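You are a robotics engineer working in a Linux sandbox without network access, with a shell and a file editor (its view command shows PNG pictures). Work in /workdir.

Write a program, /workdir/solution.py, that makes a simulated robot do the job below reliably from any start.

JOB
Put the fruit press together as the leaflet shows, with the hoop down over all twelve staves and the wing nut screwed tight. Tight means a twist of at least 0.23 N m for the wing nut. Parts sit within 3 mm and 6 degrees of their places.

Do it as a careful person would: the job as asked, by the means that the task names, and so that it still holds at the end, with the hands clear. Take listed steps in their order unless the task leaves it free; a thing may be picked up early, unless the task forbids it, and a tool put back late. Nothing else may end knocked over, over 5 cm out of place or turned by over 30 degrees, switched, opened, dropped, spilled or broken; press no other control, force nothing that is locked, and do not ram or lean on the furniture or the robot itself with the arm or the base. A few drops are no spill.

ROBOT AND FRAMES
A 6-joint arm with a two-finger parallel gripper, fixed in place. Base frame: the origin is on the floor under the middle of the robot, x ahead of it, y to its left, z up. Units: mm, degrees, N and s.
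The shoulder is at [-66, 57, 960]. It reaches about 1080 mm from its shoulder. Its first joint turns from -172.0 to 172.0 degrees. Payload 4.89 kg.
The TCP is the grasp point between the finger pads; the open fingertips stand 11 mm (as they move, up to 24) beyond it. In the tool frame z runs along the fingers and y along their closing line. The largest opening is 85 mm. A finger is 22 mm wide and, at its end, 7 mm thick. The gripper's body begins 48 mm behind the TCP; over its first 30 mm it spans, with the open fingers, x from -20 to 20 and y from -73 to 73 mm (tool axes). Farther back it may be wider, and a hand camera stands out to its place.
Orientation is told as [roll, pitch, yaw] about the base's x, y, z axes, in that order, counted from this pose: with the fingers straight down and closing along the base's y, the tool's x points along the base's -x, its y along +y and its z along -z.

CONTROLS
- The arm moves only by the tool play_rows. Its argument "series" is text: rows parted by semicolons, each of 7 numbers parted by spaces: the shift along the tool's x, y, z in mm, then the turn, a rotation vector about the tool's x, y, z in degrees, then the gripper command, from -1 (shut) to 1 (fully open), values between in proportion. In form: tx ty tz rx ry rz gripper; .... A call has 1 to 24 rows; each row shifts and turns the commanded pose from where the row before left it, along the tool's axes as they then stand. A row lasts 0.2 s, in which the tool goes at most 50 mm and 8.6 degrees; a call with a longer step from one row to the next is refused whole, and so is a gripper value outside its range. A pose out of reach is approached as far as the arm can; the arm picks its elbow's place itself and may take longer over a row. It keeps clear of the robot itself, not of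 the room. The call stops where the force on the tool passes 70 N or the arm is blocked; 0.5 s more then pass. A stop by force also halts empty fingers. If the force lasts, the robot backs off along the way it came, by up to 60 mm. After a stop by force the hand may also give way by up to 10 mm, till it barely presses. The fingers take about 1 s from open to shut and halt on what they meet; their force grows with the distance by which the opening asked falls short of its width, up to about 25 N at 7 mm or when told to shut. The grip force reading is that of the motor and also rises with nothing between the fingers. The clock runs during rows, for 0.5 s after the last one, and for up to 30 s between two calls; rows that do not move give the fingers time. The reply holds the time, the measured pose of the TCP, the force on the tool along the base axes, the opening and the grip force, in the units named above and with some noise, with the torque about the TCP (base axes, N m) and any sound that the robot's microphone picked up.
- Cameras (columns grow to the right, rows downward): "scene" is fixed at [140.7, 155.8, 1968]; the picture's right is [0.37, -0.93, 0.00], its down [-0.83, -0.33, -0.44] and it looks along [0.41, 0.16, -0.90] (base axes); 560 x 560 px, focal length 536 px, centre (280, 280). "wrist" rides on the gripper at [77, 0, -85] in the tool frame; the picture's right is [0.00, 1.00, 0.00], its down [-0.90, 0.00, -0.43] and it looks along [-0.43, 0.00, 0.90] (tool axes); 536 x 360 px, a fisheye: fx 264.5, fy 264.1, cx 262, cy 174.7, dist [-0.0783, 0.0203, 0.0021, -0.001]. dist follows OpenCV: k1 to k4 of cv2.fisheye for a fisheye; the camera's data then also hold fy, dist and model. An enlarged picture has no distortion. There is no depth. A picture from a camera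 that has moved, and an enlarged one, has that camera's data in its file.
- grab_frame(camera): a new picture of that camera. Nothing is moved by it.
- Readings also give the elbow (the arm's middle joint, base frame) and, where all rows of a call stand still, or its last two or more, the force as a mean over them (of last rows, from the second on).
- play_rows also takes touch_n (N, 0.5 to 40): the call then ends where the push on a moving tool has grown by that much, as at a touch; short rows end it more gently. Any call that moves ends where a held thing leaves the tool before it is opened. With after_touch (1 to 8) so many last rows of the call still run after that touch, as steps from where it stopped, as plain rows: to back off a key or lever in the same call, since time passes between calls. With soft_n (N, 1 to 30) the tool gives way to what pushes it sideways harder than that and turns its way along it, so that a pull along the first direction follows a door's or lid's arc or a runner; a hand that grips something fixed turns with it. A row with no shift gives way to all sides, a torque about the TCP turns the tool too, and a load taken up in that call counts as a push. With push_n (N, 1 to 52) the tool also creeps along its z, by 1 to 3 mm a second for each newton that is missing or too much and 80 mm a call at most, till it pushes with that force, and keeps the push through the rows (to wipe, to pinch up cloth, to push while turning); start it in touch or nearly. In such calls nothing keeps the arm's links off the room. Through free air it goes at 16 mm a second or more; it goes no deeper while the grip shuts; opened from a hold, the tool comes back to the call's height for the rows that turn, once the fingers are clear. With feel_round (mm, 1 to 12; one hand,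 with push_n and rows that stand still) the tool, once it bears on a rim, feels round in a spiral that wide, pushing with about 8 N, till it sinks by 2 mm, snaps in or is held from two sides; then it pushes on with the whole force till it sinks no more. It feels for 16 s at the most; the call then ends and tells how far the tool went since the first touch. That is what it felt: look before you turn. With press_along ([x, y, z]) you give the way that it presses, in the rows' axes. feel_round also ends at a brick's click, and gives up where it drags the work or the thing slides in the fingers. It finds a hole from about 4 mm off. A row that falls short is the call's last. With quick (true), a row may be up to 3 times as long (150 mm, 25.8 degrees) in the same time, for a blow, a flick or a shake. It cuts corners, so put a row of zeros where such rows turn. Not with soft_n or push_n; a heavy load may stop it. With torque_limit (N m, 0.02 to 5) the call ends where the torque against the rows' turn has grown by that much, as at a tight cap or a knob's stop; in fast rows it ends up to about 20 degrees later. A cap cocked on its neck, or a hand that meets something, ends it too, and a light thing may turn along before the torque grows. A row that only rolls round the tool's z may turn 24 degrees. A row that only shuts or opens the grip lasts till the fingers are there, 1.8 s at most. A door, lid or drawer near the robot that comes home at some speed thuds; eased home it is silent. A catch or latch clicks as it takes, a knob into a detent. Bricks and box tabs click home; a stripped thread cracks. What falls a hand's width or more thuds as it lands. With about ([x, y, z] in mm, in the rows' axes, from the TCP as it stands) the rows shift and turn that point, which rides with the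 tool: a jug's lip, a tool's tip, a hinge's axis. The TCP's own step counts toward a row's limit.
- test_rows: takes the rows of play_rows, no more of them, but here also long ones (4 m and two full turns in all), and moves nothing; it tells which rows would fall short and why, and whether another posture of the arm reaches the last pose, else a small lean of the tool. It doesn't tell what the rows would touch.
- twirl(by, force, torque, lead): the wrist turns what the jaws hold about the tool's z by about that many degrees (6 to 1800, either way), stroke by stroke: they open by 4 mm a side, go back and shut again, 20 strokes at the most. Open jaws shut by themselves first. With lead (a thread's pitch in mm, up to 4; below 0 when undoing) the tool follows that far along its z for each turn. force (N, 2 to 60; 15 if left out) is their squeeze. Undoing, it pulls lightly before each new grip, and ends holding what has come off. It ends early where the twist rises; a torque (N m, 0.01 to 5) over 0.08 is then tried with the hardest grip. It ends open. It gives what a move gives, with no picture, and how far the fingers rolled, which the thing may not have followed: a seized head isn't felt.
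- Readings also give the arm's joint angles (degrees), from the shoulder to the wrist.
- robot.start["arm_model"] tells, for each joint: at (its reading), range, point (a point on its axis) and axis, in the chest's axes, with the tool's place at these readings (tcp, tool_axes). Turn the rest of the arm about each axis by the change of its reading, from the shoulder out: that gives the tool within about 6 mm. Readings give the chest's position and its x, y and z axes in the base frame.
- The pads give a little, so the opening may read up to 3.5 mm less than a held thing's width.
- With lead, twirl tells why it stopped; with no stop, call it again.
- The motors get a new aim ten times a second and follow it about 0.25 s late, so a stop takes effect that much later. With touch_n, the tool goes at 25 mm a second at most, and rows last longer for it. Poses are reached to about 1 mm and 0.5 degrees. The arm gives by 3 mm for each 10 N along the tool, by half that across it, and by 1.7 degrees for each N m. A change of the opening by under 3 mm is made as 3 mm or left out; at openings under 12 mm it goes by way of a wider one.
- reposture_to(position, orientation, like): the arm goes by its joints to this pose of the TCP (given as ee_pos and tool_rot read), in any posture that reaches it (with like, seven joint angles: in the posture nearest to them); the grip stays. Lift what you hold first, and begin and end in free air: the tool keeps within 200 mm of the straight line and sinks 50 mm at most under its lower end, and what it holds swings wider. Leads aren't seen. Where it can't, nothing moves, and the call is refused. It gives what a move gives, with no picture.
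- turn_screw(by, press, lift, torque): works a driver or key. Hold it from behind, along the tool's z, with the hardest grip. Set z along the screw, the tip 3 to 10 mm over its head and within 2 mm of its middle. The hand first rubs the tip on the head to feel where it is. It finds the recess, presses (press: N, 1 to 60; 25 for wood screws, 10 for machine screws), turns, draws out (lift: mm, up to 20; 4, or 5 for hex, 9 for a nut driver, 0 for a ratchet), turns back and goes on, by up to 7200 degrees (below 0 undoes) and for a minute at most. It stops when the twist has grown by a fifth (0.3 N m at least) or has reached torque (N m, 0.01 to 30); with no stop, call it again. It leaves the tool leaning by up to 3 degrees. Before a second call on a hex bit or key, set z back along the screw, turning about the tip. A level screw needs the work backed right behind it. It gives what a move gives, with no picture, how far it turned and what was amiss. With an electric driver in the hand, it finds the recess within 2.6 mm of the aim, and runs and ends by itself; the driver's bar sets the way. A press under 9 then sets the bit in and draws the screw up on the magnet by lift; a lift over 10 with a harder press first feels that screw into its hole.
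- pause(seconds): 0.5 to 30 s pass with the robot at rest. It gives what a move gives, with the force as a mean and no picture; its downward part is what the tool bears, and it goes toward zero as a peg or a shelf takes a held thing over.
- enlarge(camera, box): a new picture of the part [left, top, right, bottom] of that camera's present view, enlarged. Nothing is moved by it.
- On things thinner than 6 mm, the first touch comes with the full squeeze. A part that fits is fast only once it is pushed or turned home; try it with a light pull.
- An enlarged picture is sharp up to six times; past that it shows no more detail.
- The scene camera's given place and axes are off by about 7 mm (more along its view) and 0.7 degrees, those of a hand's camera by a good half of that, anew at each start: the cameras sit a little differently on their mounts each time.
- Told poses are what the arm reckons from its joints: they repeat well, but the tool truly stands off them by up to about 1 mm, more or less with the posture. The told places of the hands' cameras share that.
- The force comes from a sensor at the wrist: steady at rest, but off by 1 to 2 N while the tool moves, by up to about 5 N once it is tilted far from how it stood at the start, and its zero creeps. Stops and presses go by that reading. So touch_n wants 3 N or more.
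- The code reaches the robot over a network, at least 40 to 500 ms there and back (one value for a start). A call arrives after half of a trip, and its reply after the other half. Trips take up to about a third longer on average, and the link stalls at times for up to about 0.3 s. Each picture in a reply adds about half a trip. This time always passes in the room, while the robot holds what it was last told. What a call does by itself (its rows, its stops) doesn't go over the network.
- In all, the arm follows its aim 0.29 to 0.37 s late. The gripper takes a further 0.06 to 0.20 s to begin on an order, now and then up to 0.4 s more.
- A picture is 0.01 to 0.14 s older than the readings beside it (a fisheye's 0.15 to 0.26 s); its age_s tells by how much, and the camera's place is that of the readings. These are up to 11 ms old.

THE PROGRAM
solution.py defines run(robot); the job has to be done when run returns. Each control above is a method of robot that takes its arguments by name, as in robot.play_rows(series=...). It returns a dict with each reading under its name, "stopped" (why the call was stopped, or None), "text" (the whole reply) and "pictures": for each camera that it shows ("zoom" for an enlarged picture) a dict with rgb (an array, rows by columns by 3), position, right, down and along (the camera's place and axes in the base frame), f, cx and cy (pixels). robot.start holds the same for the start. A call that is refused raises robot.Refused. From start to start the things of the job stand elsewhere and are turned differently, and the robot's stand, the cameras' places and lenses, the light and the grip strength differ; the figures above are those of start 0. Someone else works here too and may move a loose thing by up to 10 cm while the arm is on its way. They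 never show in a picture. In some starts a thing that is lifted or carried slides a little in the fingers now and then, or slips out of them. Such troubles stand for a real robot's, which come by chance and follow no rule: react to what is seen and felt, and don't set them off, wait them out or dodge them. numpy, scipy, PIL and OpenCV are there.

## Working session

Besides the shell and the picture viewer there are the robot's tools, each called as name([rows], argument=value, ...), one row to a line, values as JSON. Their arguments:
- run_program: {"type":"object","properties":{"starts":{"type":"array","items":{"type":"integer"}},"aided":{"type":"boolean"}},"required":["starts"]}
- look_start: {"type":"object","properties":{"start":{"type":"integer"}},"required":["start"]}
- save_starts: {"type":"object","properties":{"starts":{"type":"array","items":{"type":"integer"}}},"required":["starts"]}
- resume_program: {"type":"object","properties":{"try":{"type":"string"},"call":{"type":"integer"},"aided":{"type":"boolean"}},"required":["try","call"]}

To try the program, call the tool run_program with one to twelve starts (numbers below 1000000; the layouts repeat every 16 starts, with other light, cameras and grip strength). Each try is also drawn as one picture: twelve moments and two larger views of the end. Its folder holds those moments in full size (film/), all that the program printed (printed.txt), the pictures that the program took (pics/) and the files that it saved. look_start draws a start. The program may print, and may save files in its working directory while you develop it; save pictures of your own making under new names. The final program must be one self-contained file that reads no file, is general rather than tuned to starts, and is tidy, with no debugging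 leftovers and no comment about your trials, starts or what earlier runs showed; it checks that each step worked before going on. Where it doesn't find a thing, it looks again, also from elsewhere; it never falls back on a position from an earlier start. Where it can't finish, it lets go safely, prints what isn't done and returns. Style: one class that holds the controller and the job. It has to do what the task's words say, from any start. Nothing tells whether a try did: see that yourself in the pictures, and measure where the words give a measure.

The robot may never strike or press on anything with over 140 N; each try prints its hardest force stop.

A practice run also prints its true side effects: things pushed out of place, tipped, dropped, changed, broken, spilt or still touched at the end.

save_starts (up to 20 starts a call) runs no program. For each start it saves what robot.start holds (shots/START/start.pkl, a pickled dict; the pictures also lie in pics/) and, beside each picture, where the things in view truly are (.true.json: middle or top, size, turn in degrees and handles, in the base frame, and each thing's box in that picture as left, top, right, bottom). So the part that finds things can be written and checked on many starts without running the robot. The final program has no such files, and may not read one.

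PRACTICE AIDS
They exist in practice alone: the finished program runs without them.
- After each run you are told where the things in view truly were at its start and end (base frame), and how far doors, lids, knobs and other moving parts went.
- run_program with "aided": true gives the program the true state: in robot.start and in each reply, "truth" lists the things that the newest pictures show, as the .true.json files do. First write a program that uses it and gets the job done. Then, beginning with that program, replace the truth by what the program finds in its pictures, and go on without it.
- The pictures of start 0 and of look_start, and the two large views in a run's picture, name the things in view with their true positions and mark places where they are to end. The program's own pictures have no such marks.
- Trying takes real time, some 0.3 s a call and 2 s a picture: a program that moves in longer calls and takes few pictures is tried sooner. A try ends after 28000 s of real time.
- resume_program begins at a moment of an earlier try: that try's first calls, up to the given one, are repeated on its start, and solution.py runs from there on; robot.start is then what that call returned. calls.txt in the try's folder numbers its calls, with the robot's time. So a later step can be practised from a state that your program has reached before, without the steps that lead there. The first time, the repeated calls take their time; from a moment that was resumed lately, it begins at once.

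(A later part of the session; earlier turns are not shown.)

```bash
cd /workdir && sed -n 1,520p src/b_robot.py
```

```text
# --------------------------------------------------------------------------- hand and arm

DOWNWARD = np.diag([-1.0, 1.0, -1.0])
OPEN = 85.0


def pointing(yaw, tilt):
    """The tool's axes: fingers down, the hand leaning by tilt to its camera's side, which is -x
    at yaw 0."""
    return turn([0, 0, yaw]) @ turn([0, -tilt, 0]) @ DOWNWARD


def fingertip(width):
    """How far the fingertips stand beyond the TCP."""
    return np.sqrt(57.5 ** 2 - (width / 2 - 5.5) ** 2) - 33


@lru_cache(maxsize=None)
def hand_solids(width):
    half, tip = width / 2, fingertip(width)
    crank = np.radians(30) - np.arcsin((half - 5.5) / 57.5)
    knuckle = np.array([30.6 + 32 * np.cos(crank), -84 + 32 * np.sin(crank)])
    finger = [(-11, 11, half, half + 7.5, tip - 38, tip), (-11, 11, half, half + 14, tip - 45, tip - 16),
              (-14, 14, half + 2, half + 31, tip - 58, tip - 33), (-14, 14, 25, knuckle[0], -92, -72)]
    finger += [(-14, 14, y - 7, y + 7, z - 7, z + 7)
               for y, z in np.linspace(knuckle, [half + 25.5, tip - 52], 5)]
    finger += [(-20, 20, y - 6, y + 6, z - 7, z + 7)
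               for y, z in np.linspace([12.7, -78], [half + 7, tip - 45], 5)]
    return finger + [(x0, x1, -y1, -y0, z0, z1) for x0, x1, y0, y1, z0, z1 in finger] + [
        (-20, 20, -32, 32, -80, -52), (0, 38, -242, -75), (62, 103, -14, 14, -116, -76),
        (30, 70, -14, 14, -135, -100), (-70, -38, -15, 15, -128, -88)]


@lru_cache(maxsize=None)
def hand_skin(width):
    return skin(hand_solids(width), 9.0)


def read_arm(start):
    """The arm's joints, without the one that does not move."""
    model = {name: np.array(value) for name, value in start["arm_model"].items()}
    moving = np.linalg.norm(model["axis"], axis=1) > 0.5
    return SimpleNamespace(
        chest=frame(start["chest position"], np.array(start["chest axes"]).T), moving=moving,
        at=model["at"][moving], points=model["point"][moving], axes=model["axis"][moving],
        limits=model["range"][moving] + [14, -14], tool=frame(model["tcp"], model["tool_axes"].T))


def chain(arm, angles):
    """The joints' points and axes and the tool's pose at these angles."""
    pose, points, axes = arm.chest, [], []
    for point, axis, angle in zip(arm.points, arm.axes, angles - arm.at):
        points.append(carry(pose, point))
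        axes.append(pose[:3, :3] @ axis)
        rotation = turn(axis * angle)
        pose = pose @ frame(point - rotation @ point, rotation)
    return np.array(points), np.array(axes), pose @ arm.tool


def polar(arm, point):
    """A point's distance and bearing from the arm's first axis."""
    x, y = np.asarray(point)[:2] - carry(arm.chest, arm.points[0])[:2]
    return np.hypot(x, y), np.degrees(np.arctan2(y, x))


def wrist_yaw(arm, pose):
    """The tool's yaw, counted so that the last joint stays within its range."""
    neutral = polar(arm, pose[:3, 3])[1] - 15
    return neutral + wrap(yaw_of(pose) - neutral)


def posture(arm, pose):
    """The joint angles that reach the pose well within their ranges, or None."""
    home = arm.chest @ arm.tool
    swing = polar(arm, pose[:3, 3])[1] - polar(arm, home[:3, 3])[1]
    angles = arm.at + [swing, 0, 0, 0, 0, swing - wrist_yaw(arm, pose) + wrist_yaw(arm, home)]
    for _ in range(14):
        points, axes, tool = chain(arm, angles)
        miss = np.r_[pose[:3, 3] - tool[:3, 3], 5 * turn_vector(pose[:3, :3] @ tool[:3, :3].T)]
        if np.linalg.norm(miss) < 1:
            return angles if 30 < abs(angles[4]) < 150 else None
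        slopes = np.c_[np.radians(np.cross(axes, tool[:3, 3] - points)), 5 * axes]
        step = np.linalg.solve(slopes @ slopes.T + 0.02 * np.eye(6), slopes @ miss)
        angles = np.clip(angles + step / max(1, np.abs(step).max() / 25), *arm.limits.T)
    return None


def wrist_points(arm, angles):
    """Points along the middle of the forearm and the wrist."""
    points, axes, _ = chain(arm, angles)
    corners = [*points[2:5], points[5] - 100 * axes[5]]
    return np.vstack([np.linspace(a, b, 6) for a, b in zip(corners, corners[1:])])


def keep_shoulder_off(arm, edge):
    """Limits the first joint, so that the shoulder's housing stays short of the table's edge at x."""
    reach = (edge - 15 - carry(arm.chest, arm.points[0])[0]) / 190
    arm.limits[0, 0] = -np.degrees(np.arcsin(np.clip(reach, 0.58, 1)))


def steps_between(start, goal, length, angle):
    """Poses from start to goal in a straight line, no farther apart than this length and angle."""
    shift, twist = goal[:3, 3] - start[:3, 3], turn_vector(start[:3, :3].T @ goal[:3, :3])
    count = int(max(np.linalg.norm(shift) / length, np.linalg.norm(twist) / angle)) + 1
    return [frame(start[:3, 3] + shift * i / count, start[:3, :3] @ turn(twist * i / count))
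            for i in range(1, count + 1)]


def series(start, poses, opening):
    """The rows that lead from start through the poses."""
    changes = [inverse(before) @ after for before, after in zip([start, *poses], poses)]
    rows = [[*change[:3, 3], *turn_vector(change[:3, :3]), 2 * opening / OPEN - 1] for change in changes]
    return "; ".join(" ".join(f"{value:.4f}" for value in row) for row in rows)


# ---------------------------------------------------------------------------------- the job

def grip(width, opening, height, tilts, yaws=range(0, 360, 15), back=0.0, side=0.0):
    """How a part is held: its width, the opening on the way to it, the height of the fingers'
    lowest corner over its underside, the hand's possible tilts and yaws, and how far the
    fingertips stand from its axis, away from the camera and along the closing line."""
    return SimpleNamespace(width=width, opening=opening, height=height, tilts=tilts, yaws=yaws,
                           back=back, side=side)


def hold(part, how, yaw, tilt):
    """The tool's pose for this grip on a part; the yaw counts from the part's own."""
    rotation = pointing(0, tilt)
    tips = np.array([how.back, how.side, how.height + 11 * abs(np.sin(np.radians(tilt)))])
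    return part @ upright([0, 0, 0], yaw) @ frame(tips - fingertip(how.width) * rotation[:, 2], rotation)


def step(name, kind, seat, entry, how):
    """A step of the leaflet: the part's seat on the pan and the height at which it is threaded.
    The nut comes to rest on the thread, over its seat."""
    return SimpleNamespace(name=name, kind=kind, seat=seat, entry=entry, how=how,
                           rest=seat[2, 3] + 9.5 * (kind == "nut"))


def leaflet():
    def on_spindle(name, kind, z, how):
        return step(name, kind, upright([0, 0, z]), SPINDLE_TOP, how)

    steps = [on_spindle("strainer disc", "strainer", PAN_FLOOR, grip(24, 44, 5.5, (40,), back=5)),
             on_spindle("ram", "ram", 45, grip(42, 62, 65, (30, 35), back=5))]
    for i in range(12):
        seat = upright([0, 0, 0], 90 + 30 * i) @ upright([SOCKET_RADIUS, 0, PAN_FLOOR], 90)
        steps.append(step(f"stave {i + 1}", "stave", seat, SOCKET_TOP, grip(10, 28, 80, (25,), (0, 180), back=5)))
    steps.append(step("hoop", "hoop", upright([0, 0, 134]), 147, grip(5, 20, 16.5, (0, 10), side=71.5)))
    for i, tilts in enumerate([(28, 35), (10, 25, 35), (10, 25, 35)]):
        steps.append(on_spindle(f"block {i + 1}", "block", 135 + 18 * i, grip(54, 70, 2, tilts, back=7)))
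    steps.append(on_spindle("washer", "washer", 189, grip(40, 56, 1.5, (0, 10, 25))))
    steps.append(on_spindle("wing nut", "nut", 199, grip(28, 44, 4, (0, 8, 15, 25), (0, 28, 152, 180, 208, 332))))
    return steps


def overlap(part, kind, pose):
    """Whether a part of this kind and pose would stand where a known part does."""
    return apart(part.pose, pose) < 0.6 * (SHAPES[part.kind].radius + SHAPES[kind].radius)


def wall(x, y, z, half_width, height=600):
    """A body that leans back from a line on the table, as the leaflet does."""
    return frame([x, y, z], turn([0, 20, 0])), [(0, 200, -half_width, half_width, -100, height)]


SEEN, LIKELY = 0.42, 0.32
TIGHT = 0.45
PROBES = ((0, 0), (0, 0), (1, 0), (-1, 0), (0, 1), (0, -1), (2, 0), (-2, 0), (0, 0), (3, 0), (-3, 0))
SMALL = ("block", "washer", "nut")
YAWS = {"pan": np.arange(0, 30, 5.0), "stave": np.arange(0, 180, 15.0), "nut": np.arange(0, 180, 12.0)}
RACK_RAILS, RACK_BOARD = (-30, 30, -14, 14, 0, 18), (-40, 40, -64, 64, -BOARD, 0)


class Stuck(Exception):
    """The job cannot go on."""


class Slipped(Exception):
    """The held part has left the fingers."""


class FruitPress:
    """Drives the robot and assembles the press."""

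    def __init__(self, robot):
        self.robot = robot
        self.arm = read_arm(robot.start)
        keep_shoulder_off(self.arm, 0)
        self.note(robot.start)
        self.aim, self.opening = self.tool, OPEN
        self.lens = make_view(robot.start["pictures"]["wrist"])
        self.camera = inverse(self.tool) @ self.lens.told
        self.mount = np.zeros(6)
        self.level = self.arm.chest[2, 3] - 60
        self.pan = None
        self.steps = leaflet()
        self.loose, self.seated = [], []
        self.rack, self.leaflet = [], []
        self.held = None

    # ------------------------------------------------------------------------------ motion

    def note(self, reply):
        rotation = Rotation.from_euler("xyz", reply["tool_rot"], degrees=True).as_matrix()
        self.tool = frame(reply["ee_pos"], rotation @ DOWNWARD)
        self.width = reply["gripper_width"]
        self.force, self.moment = np.array(reply["force"]), np.array(reply["moment"])
        self.angles = np.array(reply["joint angles"])[self.arm.moving]

    def play(self, poses, **options):
        """Moves through the poses; tells whether the last one was reached."""
        for first in range(0, len(poses), 24):
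            batch = poses[first:first + 24]
            reply = self.robot.play_rows(series=series(self.aim, batch, self.opening), **options)
            self.aim = batch[-1]
            self.note(reply)
            short = reply["stopped"] or np.linalg.norm(self.tool[:3, 3] - self.aim[:3, 3]) > 8
            if short:
                self.aim = self.tool
            if self.held and self.width < 0.6 * self.held.width:
                self.held = None
                raise Slipped
            if short:
                return False
        return True

    def go(self, *goals, stride=35.0, **options):
        """Moves in straight lines through the goals and comes to rest."""
        poses = []
        for start, goal in zip([self.aim, *goals], goals):
            poses += steps_between(start, goal, stride, 8.0)
        return self.play(poses + [goals[-1]] * 2, **options)

    def set_jaws(self, opening):
        self.opening = opening
        self.play([self.aim] * 3)

    def within_reach(self, pose):
        """The nearest pose on the same bearing that the arm reaches."""
        radius, bearing = polar(self.arm, pose[:3, 3])
        way = turn([0, 0, bearing]) @ [np.sign(500 - radius), 0, 0]
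        for length in range(0, 400, 15):
            if posture(self.arm, shifted(pose, way * length)) is not None:
                return shifted(pose, way * length)
        return pose

    def overhead(self, pose):
        """The pose raised till the hand and what it holds pass over the spindle and the leaflet."""
        points = hand_skin(10 if self.held else self.opening)
        if self.held:
            points = np.vstack([points, carry(self.held.pose, skin(SHAPES[self.held.kind].solids, 30))])
        lowest = carry(pose, np.vstack([points, hand_skin(10)]))[:, 2].min()
        pose = shifted(pose, [0, 0, max(self.level + SPINDLE_TOP + 20 - lowest, 0)])
        while distance(self.leaflet, carry(pose, points)).min() < 12:
            pose = shifted(pose, [0, 0, 15])
        return pose

    def route(self, goal, *onward):
        """A way up, across over everything and down to the goal, from which the arm gets on to
        the onward poses as well; None if there is none."""
        rise, fall = (self.within_reach(self.overhead(pose)) for pose in (self.aim, goal))
        first, last = posture(self.arm, rise), posture(self.arm, fall)
        if last is None:
            return None
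        first = self.angles if first is None else first
        count = int(max(apart(rise, fall) / 100, np.abs(last - first).max() / 23)) + 1
        for bulge in (0, 12, 25) if count > 1 else (0,):
            across = [first + share * (last - first) + bulge * np.sin(np.pi * share) * np.array([0, 1, -1, 0, 0, 0])
                      for share in np.arange(1, count) / count]
            way = [rise, *(self.within_reach(self.overhead(chain(self.arm, angles)[2])) for angles in across),
                   fall, goal]
            if "would fall short" not in self.robot.test_rows(series=series(self.aim, [*way, *onward], OPEN)):
                return way
        return None

    def travel(self, plans):
        """Takes the first plan that the arm can follow. A plan is a goal and poses that have to be
        within reach from there. Returns the plan's number once at its goal, else None."""
        for number, plan in enumerate(islice(plans, 12)):
            way = self.route(*plan)
            if way:
                return number if self.go(*way, stride=40.0) else None
        return None

    # ------------------------------------------------------------------------------ seeing

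    def look(self, point, radius):
        """An enlarged picture of the surroundings of a point."""
        camera = nudged(self.tool @ self.camera, self.mount)
        half = max(45.0, self.lens.f * np.arctan(radius / np.linalg.norm(point - camera[:3, 3])))
        size = np.array(self.lens.rgb.shape[1::-1])
        middle = np.clip(project(self.lens, point, camera), 0, size)
        box = np.r_[np.maximum(middle - half, 0), np.minimum(middle + half, size)]
        picture = self.robot.enlarge(camera="wrist", box=[int(v) for v in box])["pictures"]["zoom"]
        return make_view(picture, self.mount, [(self.tool, hand_solids(round(self.width)))])

    def vantages(self, point, away, slant, swing, aside):
        """Poses from which the camera sees the point, best first. It comes from the robot's side,
        swung round from there and slanting as asked, as far as the arm's reach allows."""
        bearing, sight = polar(self.arm, point)[1] + swing, turn([0, -18, 0])[:, 2]
        point = point + turn([0, 0, bearing]) @ [0, aside, 0]
        options = product(range(-10, 50, 5), range(-90, 91, 30))
        for other, veer in sorted(options, key=lambda option: abs(option[0] - slant) + 0.7 * abs(option[1])):
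            rotation = pointing(bearing + veer, other - 18)
            pose = self.overhead(frame(point - rotation @ (self.camera[:3, 3] + away * sight), rotation))
            if posture(self.arm, pose) is not None:
                yield [pose]

    def view_of(self, point, radius, away, slant=10, swing=0, aside=0):
        self.travel(self.vantages(point, away, slant, swing, aside))
        view = self.look(point, radius)
        view.spot, view.half = point, radius
        return view

    def press_bodies(self):
        bodies = [(self.pan, SHAPES["pan"].solids + SHAPES["spout"].solids)]
        return bodies + [(self.pan @ done.seat, SHAPES[done.kind].solids) for done in self.seated]

    def bodies(self, without=None):
        """The press and the loose parts."""
        return self.press_bodies() + [(part.pose, SHAPES[part.kind].solids)
                                      for part in self.loose if part is not without]

    # ----------------------------------------------------------------------------- the pan

    def spot_pan(self, view, centre, half, levels, others=()):
        """The pan's likeliest pose in one view, with its support."""
        options = [(0.0, None)]
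        for _, rough in scan(view, "pan", centre, half, levels, YAWS["pan"], pixel=2.5, count=2):
            nearby = rough[2, 3] + np.array([-6, 0, 6])
            for _, pose in scan(view, "pan", rough[:3, 3], 8, nearby, YAWS["pan"], count=1):
                bodies = [(pose @ seat, solids) for seat, solids in others]
                pose = fit([view], "pan", pose, [3, 3, 6, 0, 0, 3], bodies)
                options.append((support([view], "pan", pose, bodies), pose))
        return max(options, key=lambda option: option[0])

    def calibrate(self, rough):
        """Measures the pan and the camera's mount from all round; tells whether the views agree."""
        views, poses = [], []
        for stand in ((330, 10, -75), (300, 15, -20, -150), (260, 35, -10), (300, 15, 20, 150), (280, 25, 70)):
            view = self.view_of(carry(rough, [0, 0, 70]), 140, *stand)
            score, pose = self.spot_pan(view, rough[:3, 3], 110, [rough[2, 3]])
            if score > SEEN:
                views, poses, rough = views + [view], poses + [pose], pose
        if len(views) < 4:
            return False
        slopes = np.vstack([np.c_[np.eye(3), -view.told[:3, :3]] for view in views] + [0.2 * np.eye(6)[3:]])
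        places = np.r_[np.concatenate([pose[:3, 3] for pose in poses]), np.zeros(3)]
        solution = np.linalg.lstsq(slopes, places, rcond=None)[0]
        mount = np.r_[solution[3:], np.zeros(3)]
        for view in views:
            view.pose = nudged(view.told, mount)
        pan = fit(views, "pan", upright(solution[:3], yaw_of(rough)), [3, 3, 5, 0, 0, 3],
                  reaches=(2.0, 1.4, 1.0, 0.7, 0.5), mount=mount)
        if min(support([view], "pan", pan) for view in views) < SEEN:
            return False
        self.mount, self.level = mount, pan[2, 3]
        self.pan = max((pan @ upright([0, 0, 0], angle) for angle in range(0, 360, 30)),
                       key=lambda pose: support(views, "spout", pose))
        self.leaflet = [wall(pan[0, 3] + 120, pan[1, 3], self.level, 235, 310)]
        keep_shoulder_off(self.arm, pan[0, 3] - 235)
        return True

    def find_pan(self):
        for x, y in ((500, 250), (500, -100), (450, 600), (320, 250), (680, 250), (680, -100), (650, 550)):
            spot = carry(self.arm.chest, [x, y, self.level - self.arm.chest[2, 3]])
            view = self.view_of(spot, 300, 440)
            score, rough = self.spot_pan(view, spot, 220, self.level + np.arange(-60, 61, 12))
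            if score > SEEN and (self.calibrate(rough) or self.calibrate(rough)):
                return
        raise Stuck("the pan was not found")

    def hiding_pan(self):
        """What may hide the pan: the seated parts and the held one."""
        held = [(self.tool @ self.held.pose, SHAPES[self.held.kind].solids)] if self.held else []
        return self.press_bodies()[1:] + held

    def track_pan(self, view):
        """Measures the pan anew; tells whether the view shows it where it was."""
        expected = upright([*self.pan[:2, 3], self.level], yaw_of(self.pan))
        score, pose = refine([view], "pan", expected, [1.5, 1.5, 0.3, 0, 0, 0.8], self.hiding_pan())
        if score > SEEN:
            self.pan = pose
        return score > SEEN

    def refind_pan(self):
        """Finds the pan after it was moved, and returns the view that shows it."""
        seated = [(done.seat, SHAPES[done.kind].solids) for done in self.seated]
        for swing in (0, 60, -60, 30):
            view = self.view_of(carry(self.pan, [0, 0, 60]), 240, 420, 10, swing)
            score, pose = self.spot_pan(view, self.pan[:3, 3], 130, [self.level], seated)
            if score > LIKELY:
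                self.pan = max((upright([*pose[:2, 3], self.level], yaw_of(pose) + angle)
                                for angle in range(0, 360, 30)),
                               key=lambda pan: support([view], "spout", pan)
                               - abs(wrap(yaw_of(pan) - yaw_of(self.pan))) / 200)
                if self.track_pan(view):
                    return view
        raise Stuck("the pan is no longer to be seen")

    # ---------------------------------------------------------------------- the loose parts

    def refit(self, views, kind, pose, others):
        """The support and pose of a part near this pose: on the table, on a board or, if it is
        small, leaning on a board's edge."""
        twist = 4 if kind in YAWS else 0
        flat = [upright([*pose[:2, 3], self.level + rise], yaw_of(pose)) for rise in (0, BOARD, BOARD / 2)]
        options = [refine(views, kind, start, [2.5, 2.5, 0.4, 0, 0, twist], others, tries=1) for start in flat[:2]]
        score, found = max(options, key=lambda option: option[0])
        leans = lean_of(pose) > 3
        if kind in SMALL and (leans or score < 0.7):
            rival, leaning = refine(views, kind, pose if leans else flat[2], [2, 2, 2, 8, 8, twist],
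                                    others, np.array([0, 0, SHAPES[kind].height]))
            if lean_of(leaning) > 5 and rival > score + (0.06 if len(views) > 1 or not leans else -0.2):
                return rival, leaning
        return score, found

    def take_stock(self, views, kinds):
        """Searches the views for parts of these kinds and notes those that two views bear out.
        A single kind is searched for more keenly."""
        press, found, keen = self.press_bodies(), [], len(kinds) == 1
        for kind in kinds:
            guesses = [guess for view in views for guess in scan(
                view, kind, view.spot, view.half, self.level + np.array([0, BOARD]), YAWS.get(kind, (0.0,)),
                count=24 if keen or kind == "stave" else 6)]
            tried = []
            for score, pose in sorted(guesses, key=lambda guess: -guess[0]):
                showing = [view for view in views if len(outline(view, kind, pose, press)[0]) > 15
                           and np.linalg.norm(view.spot[:2] - pose[:2, 3]) < 1.2 * view.half]
                if score > (0.28 if keen else 0.38) and len(tried) < 40 and len(showing) > 1 and apart(pose, self.pan) > 100 and all(
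                        apart(pose, other) > 5 for other in tried) and all(
                        part.score < 0.55 or not overlap(part, kind, pose) for part in found + self.loose):
                    tried.append(pose)
                    score, pose = self.refit(showing, kind, pose, press)
                    found.append(SimpleNamespace(kind=kind, pose=pose, score=score, balked=[]))
        for part in sorted(found, key=lambda part: -part.score):
            wanted = sum(step.kind == part.kind for step in self.steps[len(self.seated):])
            known = sum(other.kind == part.kind for other in self.loose)
            if part.score > LIKELY and known < wanted and not any(
                    overlap(other, part.kind, part.pose) for other in self.loose):
                self.loose.append(part)

    def survey(self, kinds, forward=0, swing=0):
        """Sweeps the table to both sides of the pan."""
        spots = [self.pan[:3, 3] + [forward - 20, side, 0] for side in np.arange(-440, 500, 155)]
        if self.tool[1, 3] > self.pan[1, 3]:
            spots.reverse()
        self.take_stock([self.view_of(spot, 240, 400, 5, swing) for spot in spots], kinds)

    def review(self, part):
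        """Looks at a part and at its neighbours and notes what has moved. Returns the view, or
        None if the part is not where it was."""
        spot = carry(part.pose, [0, 0, SHAPES[part.kind].height / 2])
        view = self.view_of(spot, 110 if part.kind == "stave" else 190, 330)
        missing = []
        for other in self.loose:
            if other is part or (other.kind != "stave" and apart(other.pose, part.pose) < view.half):
                score, pose = self.refit([view], other.kind, other.pose, self.bodies(other))
                if score > LIKELY:
                    other.pose = pose
                else:
                    missing.append(other)
        if apart(self.pan, part.pose) < view.half + 40 and not self.track_pan(view):
            self.refind_pan()
        if missing:
            self.loose = [other for other in self.loose if all(other is not gone for gone in missing)]
            views = [self.view_of(spot, 230, 400, 5, swing) for swing in (-50, 50)]
            self.take_stock(views, dict.fromkeys(gone.kind for gone in missing))
        return None if any(part is gone for gone in missing) else view

    def find(self, kind):
        """The nearest loose part of this kind, with a fresh view of it."""
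        sweeps = [(0, 0), (110, 40), (-110, -40), (60, -60)]
        for _ in range(20):
            parts = [part for part in self.loose if part.kind == kind]
            if parts:
                part = min(parts, key=lambda part: polar(self.arm, part.pose[:3, 3])[0])
                view = self.review(part)
                if view:
                    return part, view
            elif sweeps:
                self.survey([kind], *sweeps.pop(0))
        raise Stuck(f"no {kind} was found")

    def note_surroundings(self):
        """Notes the staves' rack, the leaflet behind it and the pan, and the table's edge before it."""
        staves = [part.pose for part in self.loose if part.kind == "stave"]
        self.rack = [pose for pose in staves if sum(apart(pose, other) < 66 for other in staves) > 2]
        if len(self.rack) > 8:
            x, y = (np.sort([pose[axis, 3] for pose in self.rack]) for axis in (0, 1))
            self.leaflet = [wall(x[-2] + 60, y[1] - 238, self.level, 202, 310)]
            keep_shoulder_off(self.arm, x[1] - 112)

    # ------------------------------------------------------------------------------ picking

    def room(self, tool, opening, bodies):
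        """How far the hand and the wrist stay from the bodies; None if the arm does not reach."""
        angles = posture(self.arm, tool)
        if angles is None:
            return None
        bodies = [body for body in bodies if apart(body[0], tool) < 380] + self.leaflet
        hand = carry(tool, hand_skin(opening))
        return min(distance(bodies, hand).min(), distance(bodies, wrist_points(self.arm, angles)).min() - 58,
                   np.inf if hand[:, 2].min() > self.level else hand[:, 2].min() - self.level)

    def awkwardness(self, tool, opening, bodies, lift):
        """Small for a pose with room around it in which the hand comes from the robot's side."""
        room = self.room(tool, opening, bodies)
        if room is None or posture(self.arm, shifted(tool, [0, 0, lift])) is None:
            return np.inf
        return 1000 * (room < 0) + 3 * max(0, 18 - room) + 0.1 * (180 - lean_of(tool)) \
            + 0.06 * abs(wrap(yaw_of(tool) - 0.7 * polar(self.arm, tool[:3, 3])[1]))

    def obstacles(self, part):
        """What the hand has to keep off when it takes this part."""
        x, y, z = part.pose[:3, 3]
        behind = wall(max(self.leaflet[0][0][0, 3], x + SHAPES[part.kind].radius + 8), y, self.level, 2000)
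```

```bash
cd /workdir && sed -n 515,800p src/b_robot.py
```

```text
            + 0.06 * abs(wrap(yaw_of(tool) - 0.7 * polar(self.arm, tool[:3, 3])[1]))

    def obstacles(self, part):
        """What the hand has to keep off when it takes this part."""
        x, y, z = part.pose[:3, 3]
        behind = wall(max(self.leaflet[0][0][0, 3], x + SHAPES[part.kind].radius + 8), y, self.level, 2000)
        rack = [RACK_RAILS] + [RACK_BOARD] * int(z < self.level + 2)
        return self.bodies(part) + [behind] + [(pose, rack) for pose in self.rack if part.kind != "stave"]

    def approach(self, part, how):
        """Goes over the part, set for the best grip that the arm can take; yaws that have failed
        on the part are avoided. Returns that grip's yaw and tilt, or None."""
        bodies = self.obstacles(part)
        options = sorted(
            (self.awkwardness(hold(part.pose, how, yaw, tilt), how.opening, bodies, 45)
             + 100 * sum(abs(wrap(yaw_of(part.pose) + yaw - failed, 180)) < 25 for failed in part.balked), yaw, tilt)
            for yaw in how.yaws for tilt in how.tilts)
        goals = [hold(part.pose, how, yaw, tilt) for cost, yaw, tilt in options if cost < np.inf]
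        self.opening = how.opening
        chosen = self.travel([shifted(goal, [0, 0, SHAPES[part.kind].height - how.height + 25]), goal]
                             for goal in goals)
        return None if chosen is None else options[chosen][1:]

    def grasp(self, part, how, yaw, tilt):
        """Comes down on the part from above, grips and lifts it; tells whether it is in the hand."""
        goal, above = hold(part.pose, how, yaw, tilt), [0, 0, SHAPES[part.kind].height - how.height + 12]
        self.go(shifted(goal, above))
        if not self.go(goal, touch_n=5) and self.tool[2, 3] < goal[2, 3] + 4:
            self.go(shifted(self.aim, [0, 0, 2]))
        if self.tool[2, 3] < goal[2, 3] + 6.5:
            self.set_jaws(0)
            if abs(self.width - how.width + 1) < 3.5:
                self.loose = [other for other in self.loose if other is not part]
                taken = inverse(self.tool) @ part.pose
                self.held = SimpleNamespace(kind=part.kind, pose=taken, taken=taken, width=self.width, part=part)
                self.go(shifted(self.aim, [0, 0, 35]), stride=12)
                return True
            self.set_jaws(how.opening)
        part.balked.append(yaw_of(goal))
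        self.go(shifted(self.aim, above))
        return False

    def pick(self, step):
        """Takes up a loose part for this step; tells whether it is in the hand."""
        how, model = step.how, SHAPES[step.kind]
        part, first_view = self.find(step.kind)
        angles = self.approach(part, how)
        if angles is None:
            return False
        view = self.look(carry(part.pose, [0, 0, model.height / 2]), max(model.radius, model.height / 2) + 20)
        _, pose = self.refit([first_view, view], step.kind, part.pose, self.bodies(part))
        if support([view], step.kind, pose, self.bodies(part)) < LIKELY:
            return False
        change = np.linalg.norm(turn_vector(part.pose[:3, :3].T @ pose[:3, :3]))
        part.pose = pose
        return change < 12 and self.grasp(part, how, *angles)

    def put_back(self):
        """Sets the held part down where it was taken from."""
        part, width = self.held.part, self.held.width
        goal = part.pose @ inverse(self.held.pose)
        self.travel([[shifted(goal, [0, 0, 45])]])
        self.go(shifted(self.aim, [0, 0, self.level - 5 - (self.aim @ self.held.pose)[2, 3]]), touch_n=5)
        self.release(width)
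        self.loose.append(part)

    # ------------------------------------------------------------------------------ placing

    def over_seat(self, step, yaw, z):
        """The tool's pose that holds the part upright over its seat, with its underside at z."""
        return self.pan @ upright([*step.seat[:2, 3], z], yaw) @ inverse(self.held.pose)

    def bring(self, step):
        """Takes the held part over its seat, turned so that the hand has most room. Returns the
        part's yaw on the pan, or None."""
        bodies, seat = self.bodies()[len(self.seated) + 1:], step.seat[2, 3]
        yaws = yaw_of(step.seat) + np.array([0, 180]) if step.kind == "stave" else np.arange(0, 360, 15)
        yaws = sorted(yaws, key=lambda yaw: self.awkwardness(
            self.over_seat(step, yaw, seat), step.how.opening, bodies, step.entry - seat + 20))
        chosen = self.travel([self.over_seat(step, yaw, z) for z in (SPINDLE_TOP + 25, seat - 15)] for yaw in yaws)
        return None if chosen is None else yaws[chosen]

    def measure_held(self):
        """Measures how the part lies in the fingers, through which it may have slid."""
        kind, pose = self.held.kind, self.tool @ self.held.taken
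        height = SHAPES[kind].height
        view = self.look(carry(pose, [0, 0, height / 2 - 5]), max(SHAPES[kind].radius, height / 2) + 20)
        spread = {"stave": [0.4, 0.7, 2, 0.5, 1, 0.5], "hoop": [1.5, 1, 2, 2, 2, 0],
                  "nut": [1.5, 0.7, 2, 1, 2, 3]}.get(kind, [1.5, 0.7, 2, 0.7, 2, 0])
        pivot = carry(inverse(pose) @ self.tool, [0, 0, 15])
        score, pose = max((refine([view], kind.replace("stave", "held stave"), shifted(pose, [0, 0, -slide]),
                                  spread, self.press_bodies(), pivot)
                           for slide in range(0, 29 if height > 50 else 15, 7)), key=lambda option: option[0])
        if score > LIKELY:
            self.held.pose = inverse(self.tool) @ pose

    def measure_pan(self, step):
        """Measures the pan from where the hand stands; tells whether it was where it had been."""
        return self.track_pan(self.look(carry(self.pan, [*step.seat[:2, 3] / 2, SOCKET_TOP]), 110))

    def rise(self, step, pose):
        """How far a part with this pose stands over the place where it should come to rest."""
        return pose[2, 3] - self.pan[2, 3] - step.rest

    def lower(self, step, yaw, probe):
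        """Lowers the held part by touch, slowly through its entry; tells whether it went in."""
        aside = (self.pan @ upright([0, 0, 0], yaw))[:3, :2] @ probe * (1.3 if step.kind == "stave" else 2.2)
        heights = [*np.arange(4, -4, -1.0) + step.entry, *np.linspace(step.entry - 4, step.rest - 15, 8)]
        poses = [shifted(self.over_seat(step, yaw, z), aside) for z in heights]
        if self.go(shifted(poses[0], [0, 0, 8]), poses[0], touch_n=6):
            self.play(poses, touch_n=5)
        depth, gap = step.entry - step.rest, self.rise(step, self.tool @ self.held.pose)
        if 2.5 < gap < depth - 6:
            self.go(poses[-1], touch_n=12)
        return self.rise(step, self.tool @ self.held.pose) < np.clip(depth - 8, 4, 10)

    def place(self, step):
        """Sets the held part on its seat. Where it catches, it is lifted, measured anew and tried
        a little aside. Tells whether it got there."""
        for probe in PROBES:
            yaw = self.bring(step)
            if yaw is None:
                continue
            self.measure_held()
            if not self.measure_pan(step):
                self.refind_pan()
            elif self.lower(step, yaw, probe):
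                return True
        return False

    def release(self, width):
        self.held = None
        self.set_jaws(width + 10)
        self.go(shifted(self.aim, [0, 0, 25]), stride=12)

    def locate(self, step):
        """Looks at the press; returns the pose of the step's part on or over its seat, or None."""
        slant, rises, yaws, spread = 20, (0, 12), [0], [0.5, 0.5, 3, 0, 0, 0]
        if step.kind == "stave":
            slant, rises, spread = 40, [0], [0.5, 0.5, 0.3, 0.8, 0.8, 0]
        elif step.kind == "hoop":
            spread[3:5] = 2, 2
        elif step.kind == "nut":
            yaws, spread[5] = range(0, 180, 20), 4
        for swing in (0, 70, -70):
            view = self.view_of(carry(self.pan, [0, 0, 100]), 125, 300, slant, swing)
            if not self.track_pan(view):
                view = self.refind_pan()
            others = self.press_bodies()[:len(self.seated)]
            score, pose = max((refine([view], step.kind, self.pan @ step.seat @ upright([0, 0, rise], yaw),
                                      spread, others) for rise, yaw in product(rises, yaws)),
                              key=lambda option: option[0])
            if score > SEEN:
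                return pose
        return None

    def retake(self, step, pose):
        """Takes hold of a part that has stuck over its seat; tells whether it is in the hand."""
        part = SimpleNamespace(kind=step.kind, pose=pose, score=1.0, balked=[])
        angles = self.approach(part, step.how)
        return angles is not None and self.grasp(part, step.how, *angles)

    def fit_in(self, step):
        """Brings a part to the step's seat and checks that it is there; the nut only to the thread."""
        stuck_high = None
        for _ in range(8):
            try:
                if not (self.retake(step, stuck_high) if stuck_high is not None else self.pick(step)):
                    stuck_high = None
                    continue
                if not self.place(step):
                    self.put_back()
                    continue
                self.release(step.how.width)
            except Slipped:
                self.opening = step.how.opening
            self.seated.append(step)
            stuck_high = self.locate(step)
            if stuck_high is not None and self.rise(step, stuck_high) < 4:
                return stuck_high
            self.seated.pop()
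        raise Stuck(f"the {step.name} could not be seated")

    # ----------------------------------------------------------------------------- the nut

    def roll(self, angle, stride, lead=0.0, **options):
        """Screws the hand along its own axis, clockwise from above if the angle is positive."""
        angles = np.linspace(0, angle, int(np.ceil(abs(angle) / stride)) + 1)[1:]
        return self.play([self.aim @ upright([0, 0, lead * done / 360], done) for done in angles], **options)

    def true_up(self, position):
        """Takes the free hand to this position; side loads draw the commanded pose off its aim."""
        goal = frame(position, self.aim[:3, :3])
        if np.linalg.norm(self.tool[:3, 3] - position) > 1.2 or abs(wrap(yaw_of(self.tool) - yaw_of(goal))) > 1.2:
            self.aim = self.tool
            self.go(goal)

    def spin(self, start, first_turn):
        """Turns the gripped nut on by half turns; tells whether it has met resistance."""
        for angle in [first_turn] + [180] * 7:
            if not self.roll(angle, 20, lead=4, torque_limit=0.12):
                return True
            self.set_jaws(80)
            self.roll(-180, 23, lead=4)
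            self.true_up(start[:3, 3])
            self.set_jaws(0)
        return False

    def twist(self, idle, span):
        """Turns the gripped nut slowly on, the fingers coming to bear on its wings; tells whether
        it got tight within this span."""
        while span > 0:
            lack = TIGHT - (self.moment[2] - idle)
            if lack < 0:
                return True
            angle = np.clip(1.5 + lack / 0.08, 2, 6)
            self.roll(angle, 2)
            span -= angle
        return False

    def tighten(self, step, nut):
        """Screws the nut down and twists it tight."""
        last_yaw = polar(self.arm, nut[:3, 3])[1] - 75
        snug = False
        for _ in range(10):
            down = self.rise(step, nut) < -5.5
            first_turn = (yaw_of(nut) - last_yaw) % 180
            start = hold(upright([*self.pan[:2, 3], self.level + step.seat[2, 3] + 4]),
                         step.how, last_yaw + first_turn, 0)
            self.opening = step.how.opening
            if self.travel([[shifted(start, [0, 0, 45])]]) is None:
                continue
            if self.go(start, touch_n=5):
                self.true_up(start[:3, 3])
            idle = self.moment[2]
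            self.set_jaws(0)
            tight = False
            if snug and down:
                tight = self.twist(idle, first_turn + 90)
            elif snug:
                self.roll(first_turn - 210, 20, torque_limit=0.3)
                snug = False
            else:
                snug = self.spin(start, first_turn + 1)
            self.release(step.how.opening)
            nut = self.locate(step)
            if nut is None:
                raise Stuck("the wing nut is no longer to be seen on the spindle")
            if tight and self.rise(step, nut) < -5.5:
                return
        raise Stuck("the wing nut did not get tight")

    # ----------------------------------------------------------------------------- the job

    def withdraw(self):
        """Puts down what is still held, and takes the open hand up and clear of the press."""
        with suppress(Slipped, self.robot.Refused):
            if self.held:
                self.put_back()
        self.held, self.opening = None, max(self.width, self.opening)
        self.go(shifted(self.overhead(self.aim), [0, 0, 30]))

    def assemble(self):
        try:
            if self.pan is None:
                self.find_pan()
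                self.survey(dict.fromkeys(step.kind for step in self.steps))
                self.note_surroundings()
            for step in self.steps[len(self.seated):]:
                pose = self.fit_in(step)
            self.tighten(self.steps[-1], pose)
            print("The press is assembled and its wing nut is tight.")
        except (Stuck, self.robot.Refused) as trouble:
            undone = [step.name for step in self.steps[len(self.seated):]] + ["tightening the wing nut"]
            print(f"Stopped: {trouble}. Not done: {', '.join(undone)}.")
        self.withdraw()


def run(robot):
    FruitPress(robot).assemble()
```

```bash
cd /workdir && cat src/dev.py && cat work/build.py work/ed.py work/drops.py && cat work/fall.py
```

```text
# ======================================================================= DEV ONLY
import pickle, time, traceback
np.set_printoptions(suppress=True, precision=1, linewidth=200)


def short(v):
    if isinstance(v, np.ndarray) and v.shape == (4, 4):
        lean = lean_of(v)
        return f"<{v[0,3]:.1f},{v[1,3]:.1f},{v[2,3]:.1f} y{yaw_of(v):.1f} l{min(lean,180-lean):.1f}>"
    if isinstance(v, SimpleNamespace):
        if hasattr(v, 'rgb'): return f"view{getattr(v,'n','')}"
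        if hasattr(v, 'name'): return v.name
        if hasattr(v, 'kind'): return f"{v.kind}{short(v.pose)}" + (f"s{v.score:.2f}" if hasattr(v, 'score') else '')
        return 'ns'
    if isinstance(v, (float, np.floating)): return f"{v:.2f}"
    if isinstance(v, (list, tuple)):
        return '[' + ','.join(short(x) for x in v[:6]) + (',..' if len(v) > 6 else '') + ']'
    return str(v)[:60]


class Spy:
    def __init__(s, robot): s.r = robot; s.start = robot.start; s.Refused = robot.Refused; s.n = 0; s.last = robot.start; s.t = 0
    def __getattr__(s, name):
        def call(**kw):
            s.n += 1
            r = getattr(s.r, name)(**kw); s.last = r; s.t = r.get('time', s.t)
            if any(w in r['text'] for w in ('sound', 'hear', 'thud', 'click', 'crack', 'left the')): print('      TEXT', [l for l in r['text'].split('\n') if any(w in l for w in ('sound', 'hear', 'thud', 'click', 'crack', 'left the'))])
            if name == 'test_rows' and 'would fall short' in r: print('      SHORT', r['text'][:110])
            if name == 'play_rows' and any(w in r['text'] for w in ('out of reach', 'leant')): print('      REACH', [l[:150] for l in r['text'].split('\n') if 'reach' in l or 'leant' in l])
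            if (r.get('stopped') and 'as much as was asked' not in r['stopped']) or name in ('twirl',):
                print(f"      #{s.n} {name} stopped={str(r.get('stopped')).replace('the force on the tool changed by as much as was asked','TOUCH').split('; the commanded pose now')[0]}", {k: v for k, v in r.items() if not k.startswith('stopped') and k not in ('stopped','text','time','ee_pos','tool_rot','force','moment','gripper_width','gripper_force','joint angles','elbow','pictures','chest position','chest axes','truth',"joints allow a turn about the tool's z of")})
            return r
        return call


class Dev(FruitPress):
    def __init__(s, robot):
        s.depth = 0; s.log = []; s.t0 = time.time()
        super().__init__(Spy(robot))
    def play(s, poses, **o):
        ok = super().play(poses, **o)
        e = inverse(s.tool) @ poses[-1]
        if VERBOSE or not ok or 'torque_limit' in o or (len(s.seated) == 20 and not s.held):
            print('  ' * s.depth + f"#{s.robot.n} t{s.robot.t:.0f} play{o if o else ''} n{len(poses)} ok={ok} {short(s.tool)} err{s.tool[:3,3]-poses[-1][:3,3]}{turn_vector(e[:3,:3])} F{s.force} M[{s.moment[0]:.2f} {s.moment[1]:.2f} {s.moment[2]:.2f}] w{s.width}")
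        return ok
    def refit(s, views, kind, pose, others):
        r = super().refit(views, kind, pose, others)
        if len(views) == 2 and not hasattr(views[1], 'spot'): print('  ' * s.depth + f"refit {kind} {short(pose)} -> {short(r[1])} s{r[0]:.2f} near {support(views[1:], kind, r[1], others):.2f} view{views[1].n}")
        return r
    def travel(s, plans):
        r = super().travel(plans)
        if r != 0: print('  ' * s.depth + f'#{s.robot.n} travel = {r}')
        s.j1 = min(getattr(s, 'j1', 99), s.angles[0])
        return r
    def approach(s, part, how):
        r = super().approach(part, how)
        if r: print('  ' * s.depth + f'#{s.robot.n} approach {short(part)} {r} room {s.room(hold(part.pose, how, *r), how.opening, s.obstacles(part)):.1f} {short(s.tool)} q{s.angles}')
        return r
    def look(s, point, radius):
        v = super().look(point, radius); v.n = len(s.log)
        ok, jpg = cv2.imencode('.jpg', v.rgb, [cv2.IMWRITE_JPEG_QUALITY, 97, cv2.IMWRITE_JPEG_SAMPLING_FACTOR, cv2.IMWRITE_JPEG_SAMPLING_FACTOR_444])
        s.log.append(dict(png=jpg, told=v.told, f=v.f, centre=v.centre, tool=s.tool, width=s.width, mount=s.mount.copy(), point=point, call=s.robot.n, pan=s.pan, held=s.held and (s.held.kind, s.held.pose), nseated=len(s.seated), loose=[(p.kind, p.pose) for p in s.loose]))
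        return v
    def state(s):
        return {k: v for k, v in s.__dict__.items() if k not in ('robot', 'log', 'lens', 'depth', 't0')}


def traced_method(name):
    inner = getattr(FruitPress, name)
    def method(s, *a, **k):
        if name in CHECKPOINTS:
            pickle.dump(s.state(), open(f'state_{s.robot.n:04d}.pkl', 'wb'))
        if name in HEADS: print('  ' * s.depth + f"#{s.robot.n} t{s.robot.t:.0f} real{time.time()-s.t0:.0f} > {name}({','.join(short(x) for x in a)})")
        s.depth += 1; before = s.held and s.held.pose; n0 = len(LAST)
        try: r = inner(s, *a, **k)
        finally: s.depth -= 1
        print('  ' * s.depth + f"#{s.robot.n} {name}({','.join(short(x) for x in a[:3])}) = {short(r)}" + (f"  pan{short(s.pan)} mount{np.round(s.mount,2).tolist()}" if name == 'calibrate' else '') + (f"  pan{short(s.pan)} s{short(LAST[n0:])}" if name == 'track_pan' else '') + (f" s{short(LAST[n0:])} moved{short(inverse(before) @ s.held.pose)}{turn_vector((inverse(before) @ s.held.pose)[:3,:3])} w{s.width}" if name == 'measure_held' and s.held else '') + (f" gap{s.rise(a[0], s.tool @ s.held.pose):.1f}" if name == 'lower' and s.held else '') + (f" s{max(LAST[-{'nut':18,'stave':1}.get(a[0].kind,2):]):.2f} rel{short(inverse(s.pan @ a[0].seat) @ r)}" if name == 'locate' and r is not None else '') + (f" Mz{s.moment[2]:.2f} {short(s.tool)}" if name in ('twist', 'spin') else '') + (f" w{s.width}" if name == 'grasp' else ''))
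        if name == 'take_stock': print('  ' * s.depth + '  loose', ' '.join(short(p) for p in s.loose))
        return r
    return method


LAST = [0]
_refine = refine
def refine(*a, **k):
    r = _refine(*a, **k); LAST.append(r[0])
    return r
VERBOSE = False
CHECKPOINTS = ('fit_in', 'place', 'tighten')
HEADS = ('fit_in', 'pick', 'place', 'tighten', 'find_press', 'take_stock')
QUIET = ('note', 'play', 'go', 'set_jaws', 'within_reach', 'overhead', 'travel', 'look', 'vantages', 'route', 'view_of', 'bodies', 'press_bodies', 'refit', 'room', 'survey', 'seat_of', 'over_seat', 'gap', 'hiding_pan', 'awkwardness', 'measure_pan', 'obstacles', 'approach', 'rise', 'roll', 'assemble', 'note_surroundings')
for _name, _f in list(vars(FruitPress).items()):
    if callable(_f) and not _name.startswith('_') and _name not in QUIET:
        setattr(Dev, _name, traced_method(_name))
RESUME = None
MAIN = lambda d: d.assemble()
#EXTRA#


def run(robot):
    if RESUME is not None:
        st = pickle.loads(RESUME)
        d = Dev.__new__(Dev); d.depth = 0; d.log = []; d.t0 = time.time(); d.__dict__.update(st)
        d.robot = Spy(robot); d.robot.n = RESUME_CALL
        d.lens = make_view(robot.grab_frame(camera='wrist')['pictures']['wrist']); d.robot.n += 1
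        d.steps = leaflet(); d.seated = d.steps[:len(d.seated)]
    else:
        d = Dev(robot)
    try:
        MAIN(d)
    except Exception:
        print(traceback.format_exc())
    finally:
        print('END real', time.time() - d.t0, 'sim', d.robot.t, 'calls', d.robot.n, 'pics', len(d.log), 'min j1', getattr(d, 'j1', None))
        pickle.dump(d.log, open('log.pkl', 'wb'))
"""build.py            -> final solution
   build.py dev [extra.py] [state.pkl] -> dev build"""
import sys,re
s=open('/workdir/src/a_vision.py').read()+open('/workdir/src/b_robot.py').read()
if len(sys.argv)>1:
    extra=''
    for a in sys.argv[2:]:
        if a.endswith('.py'): extra+=open(a).read()+'\n'
        elif a.endswith('.pkl'): extra+=f"RESUME = {open(a,'rb').read()!r}\nRESUME_CALL = {int(re.findall(r'state_(\d+)',a)[0])}\n"
        else: extra+=a+'\n'
    s+=open('/workdir/src/dev.py').read().replace('#EXTRA#',extra)
open('/workdir/solution.py','w').write(s)
compile(s,'solution.py','exec')
class Ed:
    def __init__(s,p='/workdir/src/b_robot.py'): s.p=p; s.s=open(p).read()
    def sub(s,old,new,all=False):
        assert s.s.count(old)==1 or (all and s.s.count(old)>0),(s.s.count(old),old)
        s.s=s.s.replace(old,new)
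    def between(s,a,b,new):
        i=s.s.index(a); j=s.s.index(b,i+1) if b else len(s.s)
        s.s=s.s[:i]+new+s.s[j:]
    def save(s): open(s.p,'w').write(s.s)
def MAIN(d):
    rng = np.random.default_rng(int(abs(d.tool[0,3]*100)))
    d.find_pan(); d.survey(dict.fromkeys(step.kind for step in d.steps)); d.note_surroundings()
    for st in d.steps[:2 + int(rng.integers(1, 7))]: d.fit_in(st)
    st = d.steps[len(d.seated)]
    cases = []
    for share in rng.permutation([0.08, 0.3, 0.55, 0.75, 0.95]):
        if not d.pick(st): continue
        bodies, seat = d.bodies()[len(d.seated) + 1:], st.seat[2, 3]
        yaws = sorted(yaw_of(st.seat) + np.array([0, 180]), key=lambda yaw: d.awkwardness(d.over_seat(st, yaw, seat), st.how.opening, bodies, st.entry - seat + 20))
        way = d.route(d.over_seat(st, yaws[0], SPINDLE_TOP + 25))
        poses = []
        for a, b in zip([d.aim, *way], way): poses += steps_between(a, b, 40, 8)
        k = int(np.clip((share + rng.uniform(-.1, .1)) * len(poses), 0, len(poses) - 1))
        first = max(k - 6, 0)
        if first: d.play(poses[:first])
        tail = poses[k + 1:k + 4] or [poses[k]]
        text = series(d.aim, poses[first:k + 1], 0) + '; ' + series(poses[k], tail, 28)
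        d.held = None; d.opening = 28
        r = d.robot.play_rows(series=text); d.note(r); d.aim = d.tool if r['stopped'] else tail[-1]
        spot = np.r_[d.tool[:2, 3], d.level + 20]
        print('DROP', share, k, len(poses), short(d.tool), r.get('heard'))
        d.opening = 85
        n = len(d.log)
        for slant, swing in ((30, -80), (30, 0), (0, 0), (30, 80)):
            d.view_of(spot, 200, 380, slant, swing)
        truth = d.robot.last.get('truth')
        cases.append(dict(views=list(range(n, len(d.log))), spot=spot, truth=truth, rack=d.rack, level=d.level))
        d.track_pan(d.view_of(carry(d.pan, [0, 0, 100]), 125, 300, 20))
        pickle.dump(cases, open('cases.pkl', 'wb'))
from ov import *
def known(l,V=None):
    S=leaflet()
    B=[(l['pan'],SHAPES['pan'].solids+SHAPES['spout'].solids)]+[(l['pan']@s.seat,SHAPES[s.kind].solids) for s in S[:l['nseated']]]
    A=B+[(p,SHAPES[k].solids) for k,p in l['loose']]
    return B+[(p,SHAPES[k].solids) for k,p in l['loose'] if k!='stave' or V is None or support(V,k,p,[b for b in A if b[0] is not p])>0.32]
def cases(starts=(4,13,3,7,10,12)):
    for s in starts:
        C=pickle.load(open(f'/workdir/runs/023_start{s}/cases.pkl','rb')); L=load(f'023_start{s}')
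        for c in C:
            yield s,c,[view(L[i]) for i in c['views']],L[c['views'][0]]
if __name__=='__main__':
    allres={}
    for s,c,V,l in cases([int(a) for a in sys.argv[1:]] or (4,13,3,7,10,12)):
        B=known(l,V); p=c['spot']
        res=find_staves(V,np.r_[p[:2]-230,c['level']-4],np.r_[p[:2]+230,c['level']+200],B)
        T=[t for t in c['truth'] if 'stave' in t['name']]; off=np.array([0,0,c['level']-900])
        txt=[]; hit=set(); good=[]
        for sup,p in res[:8]:
            d=[np.linalg.norm(carry(p,STAVE_MIDDLE)-off-t['centre']) for t in T]; k=int(np.argmin(d))
            if d[k]<5: hit.add(k); txt.append(f"[{sup:.2f} ok{d[k]:.0f}]"); good.append(p)
            else: txt.append(f"{sup:.2f}"+(f"~{d[k]:.0f}" if d[k]<25 else ''))
        allres[s,c['views'][0]]=dict(good=good,B=B,rack=c['rack'],level=c['level'],pan=l['pan'])
        miss=[(t['centre'],t['tilt']) for k,t in enumerate(T) if k not in hit and (t['tilt']>3 or (abs(t['centre'][2]-962)>2 and abs(t['centre'][2]-994)>2)) and np.abs(np.array(t['centre'][:2])-c['spot'][:2]).max()<190]
        print(s,c['views'][0],' '.join(txt),'MISS' if miss else '',miss or '',flush=True)
    pickle.dump(allres,open('hunt.pkl','wb'))
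```

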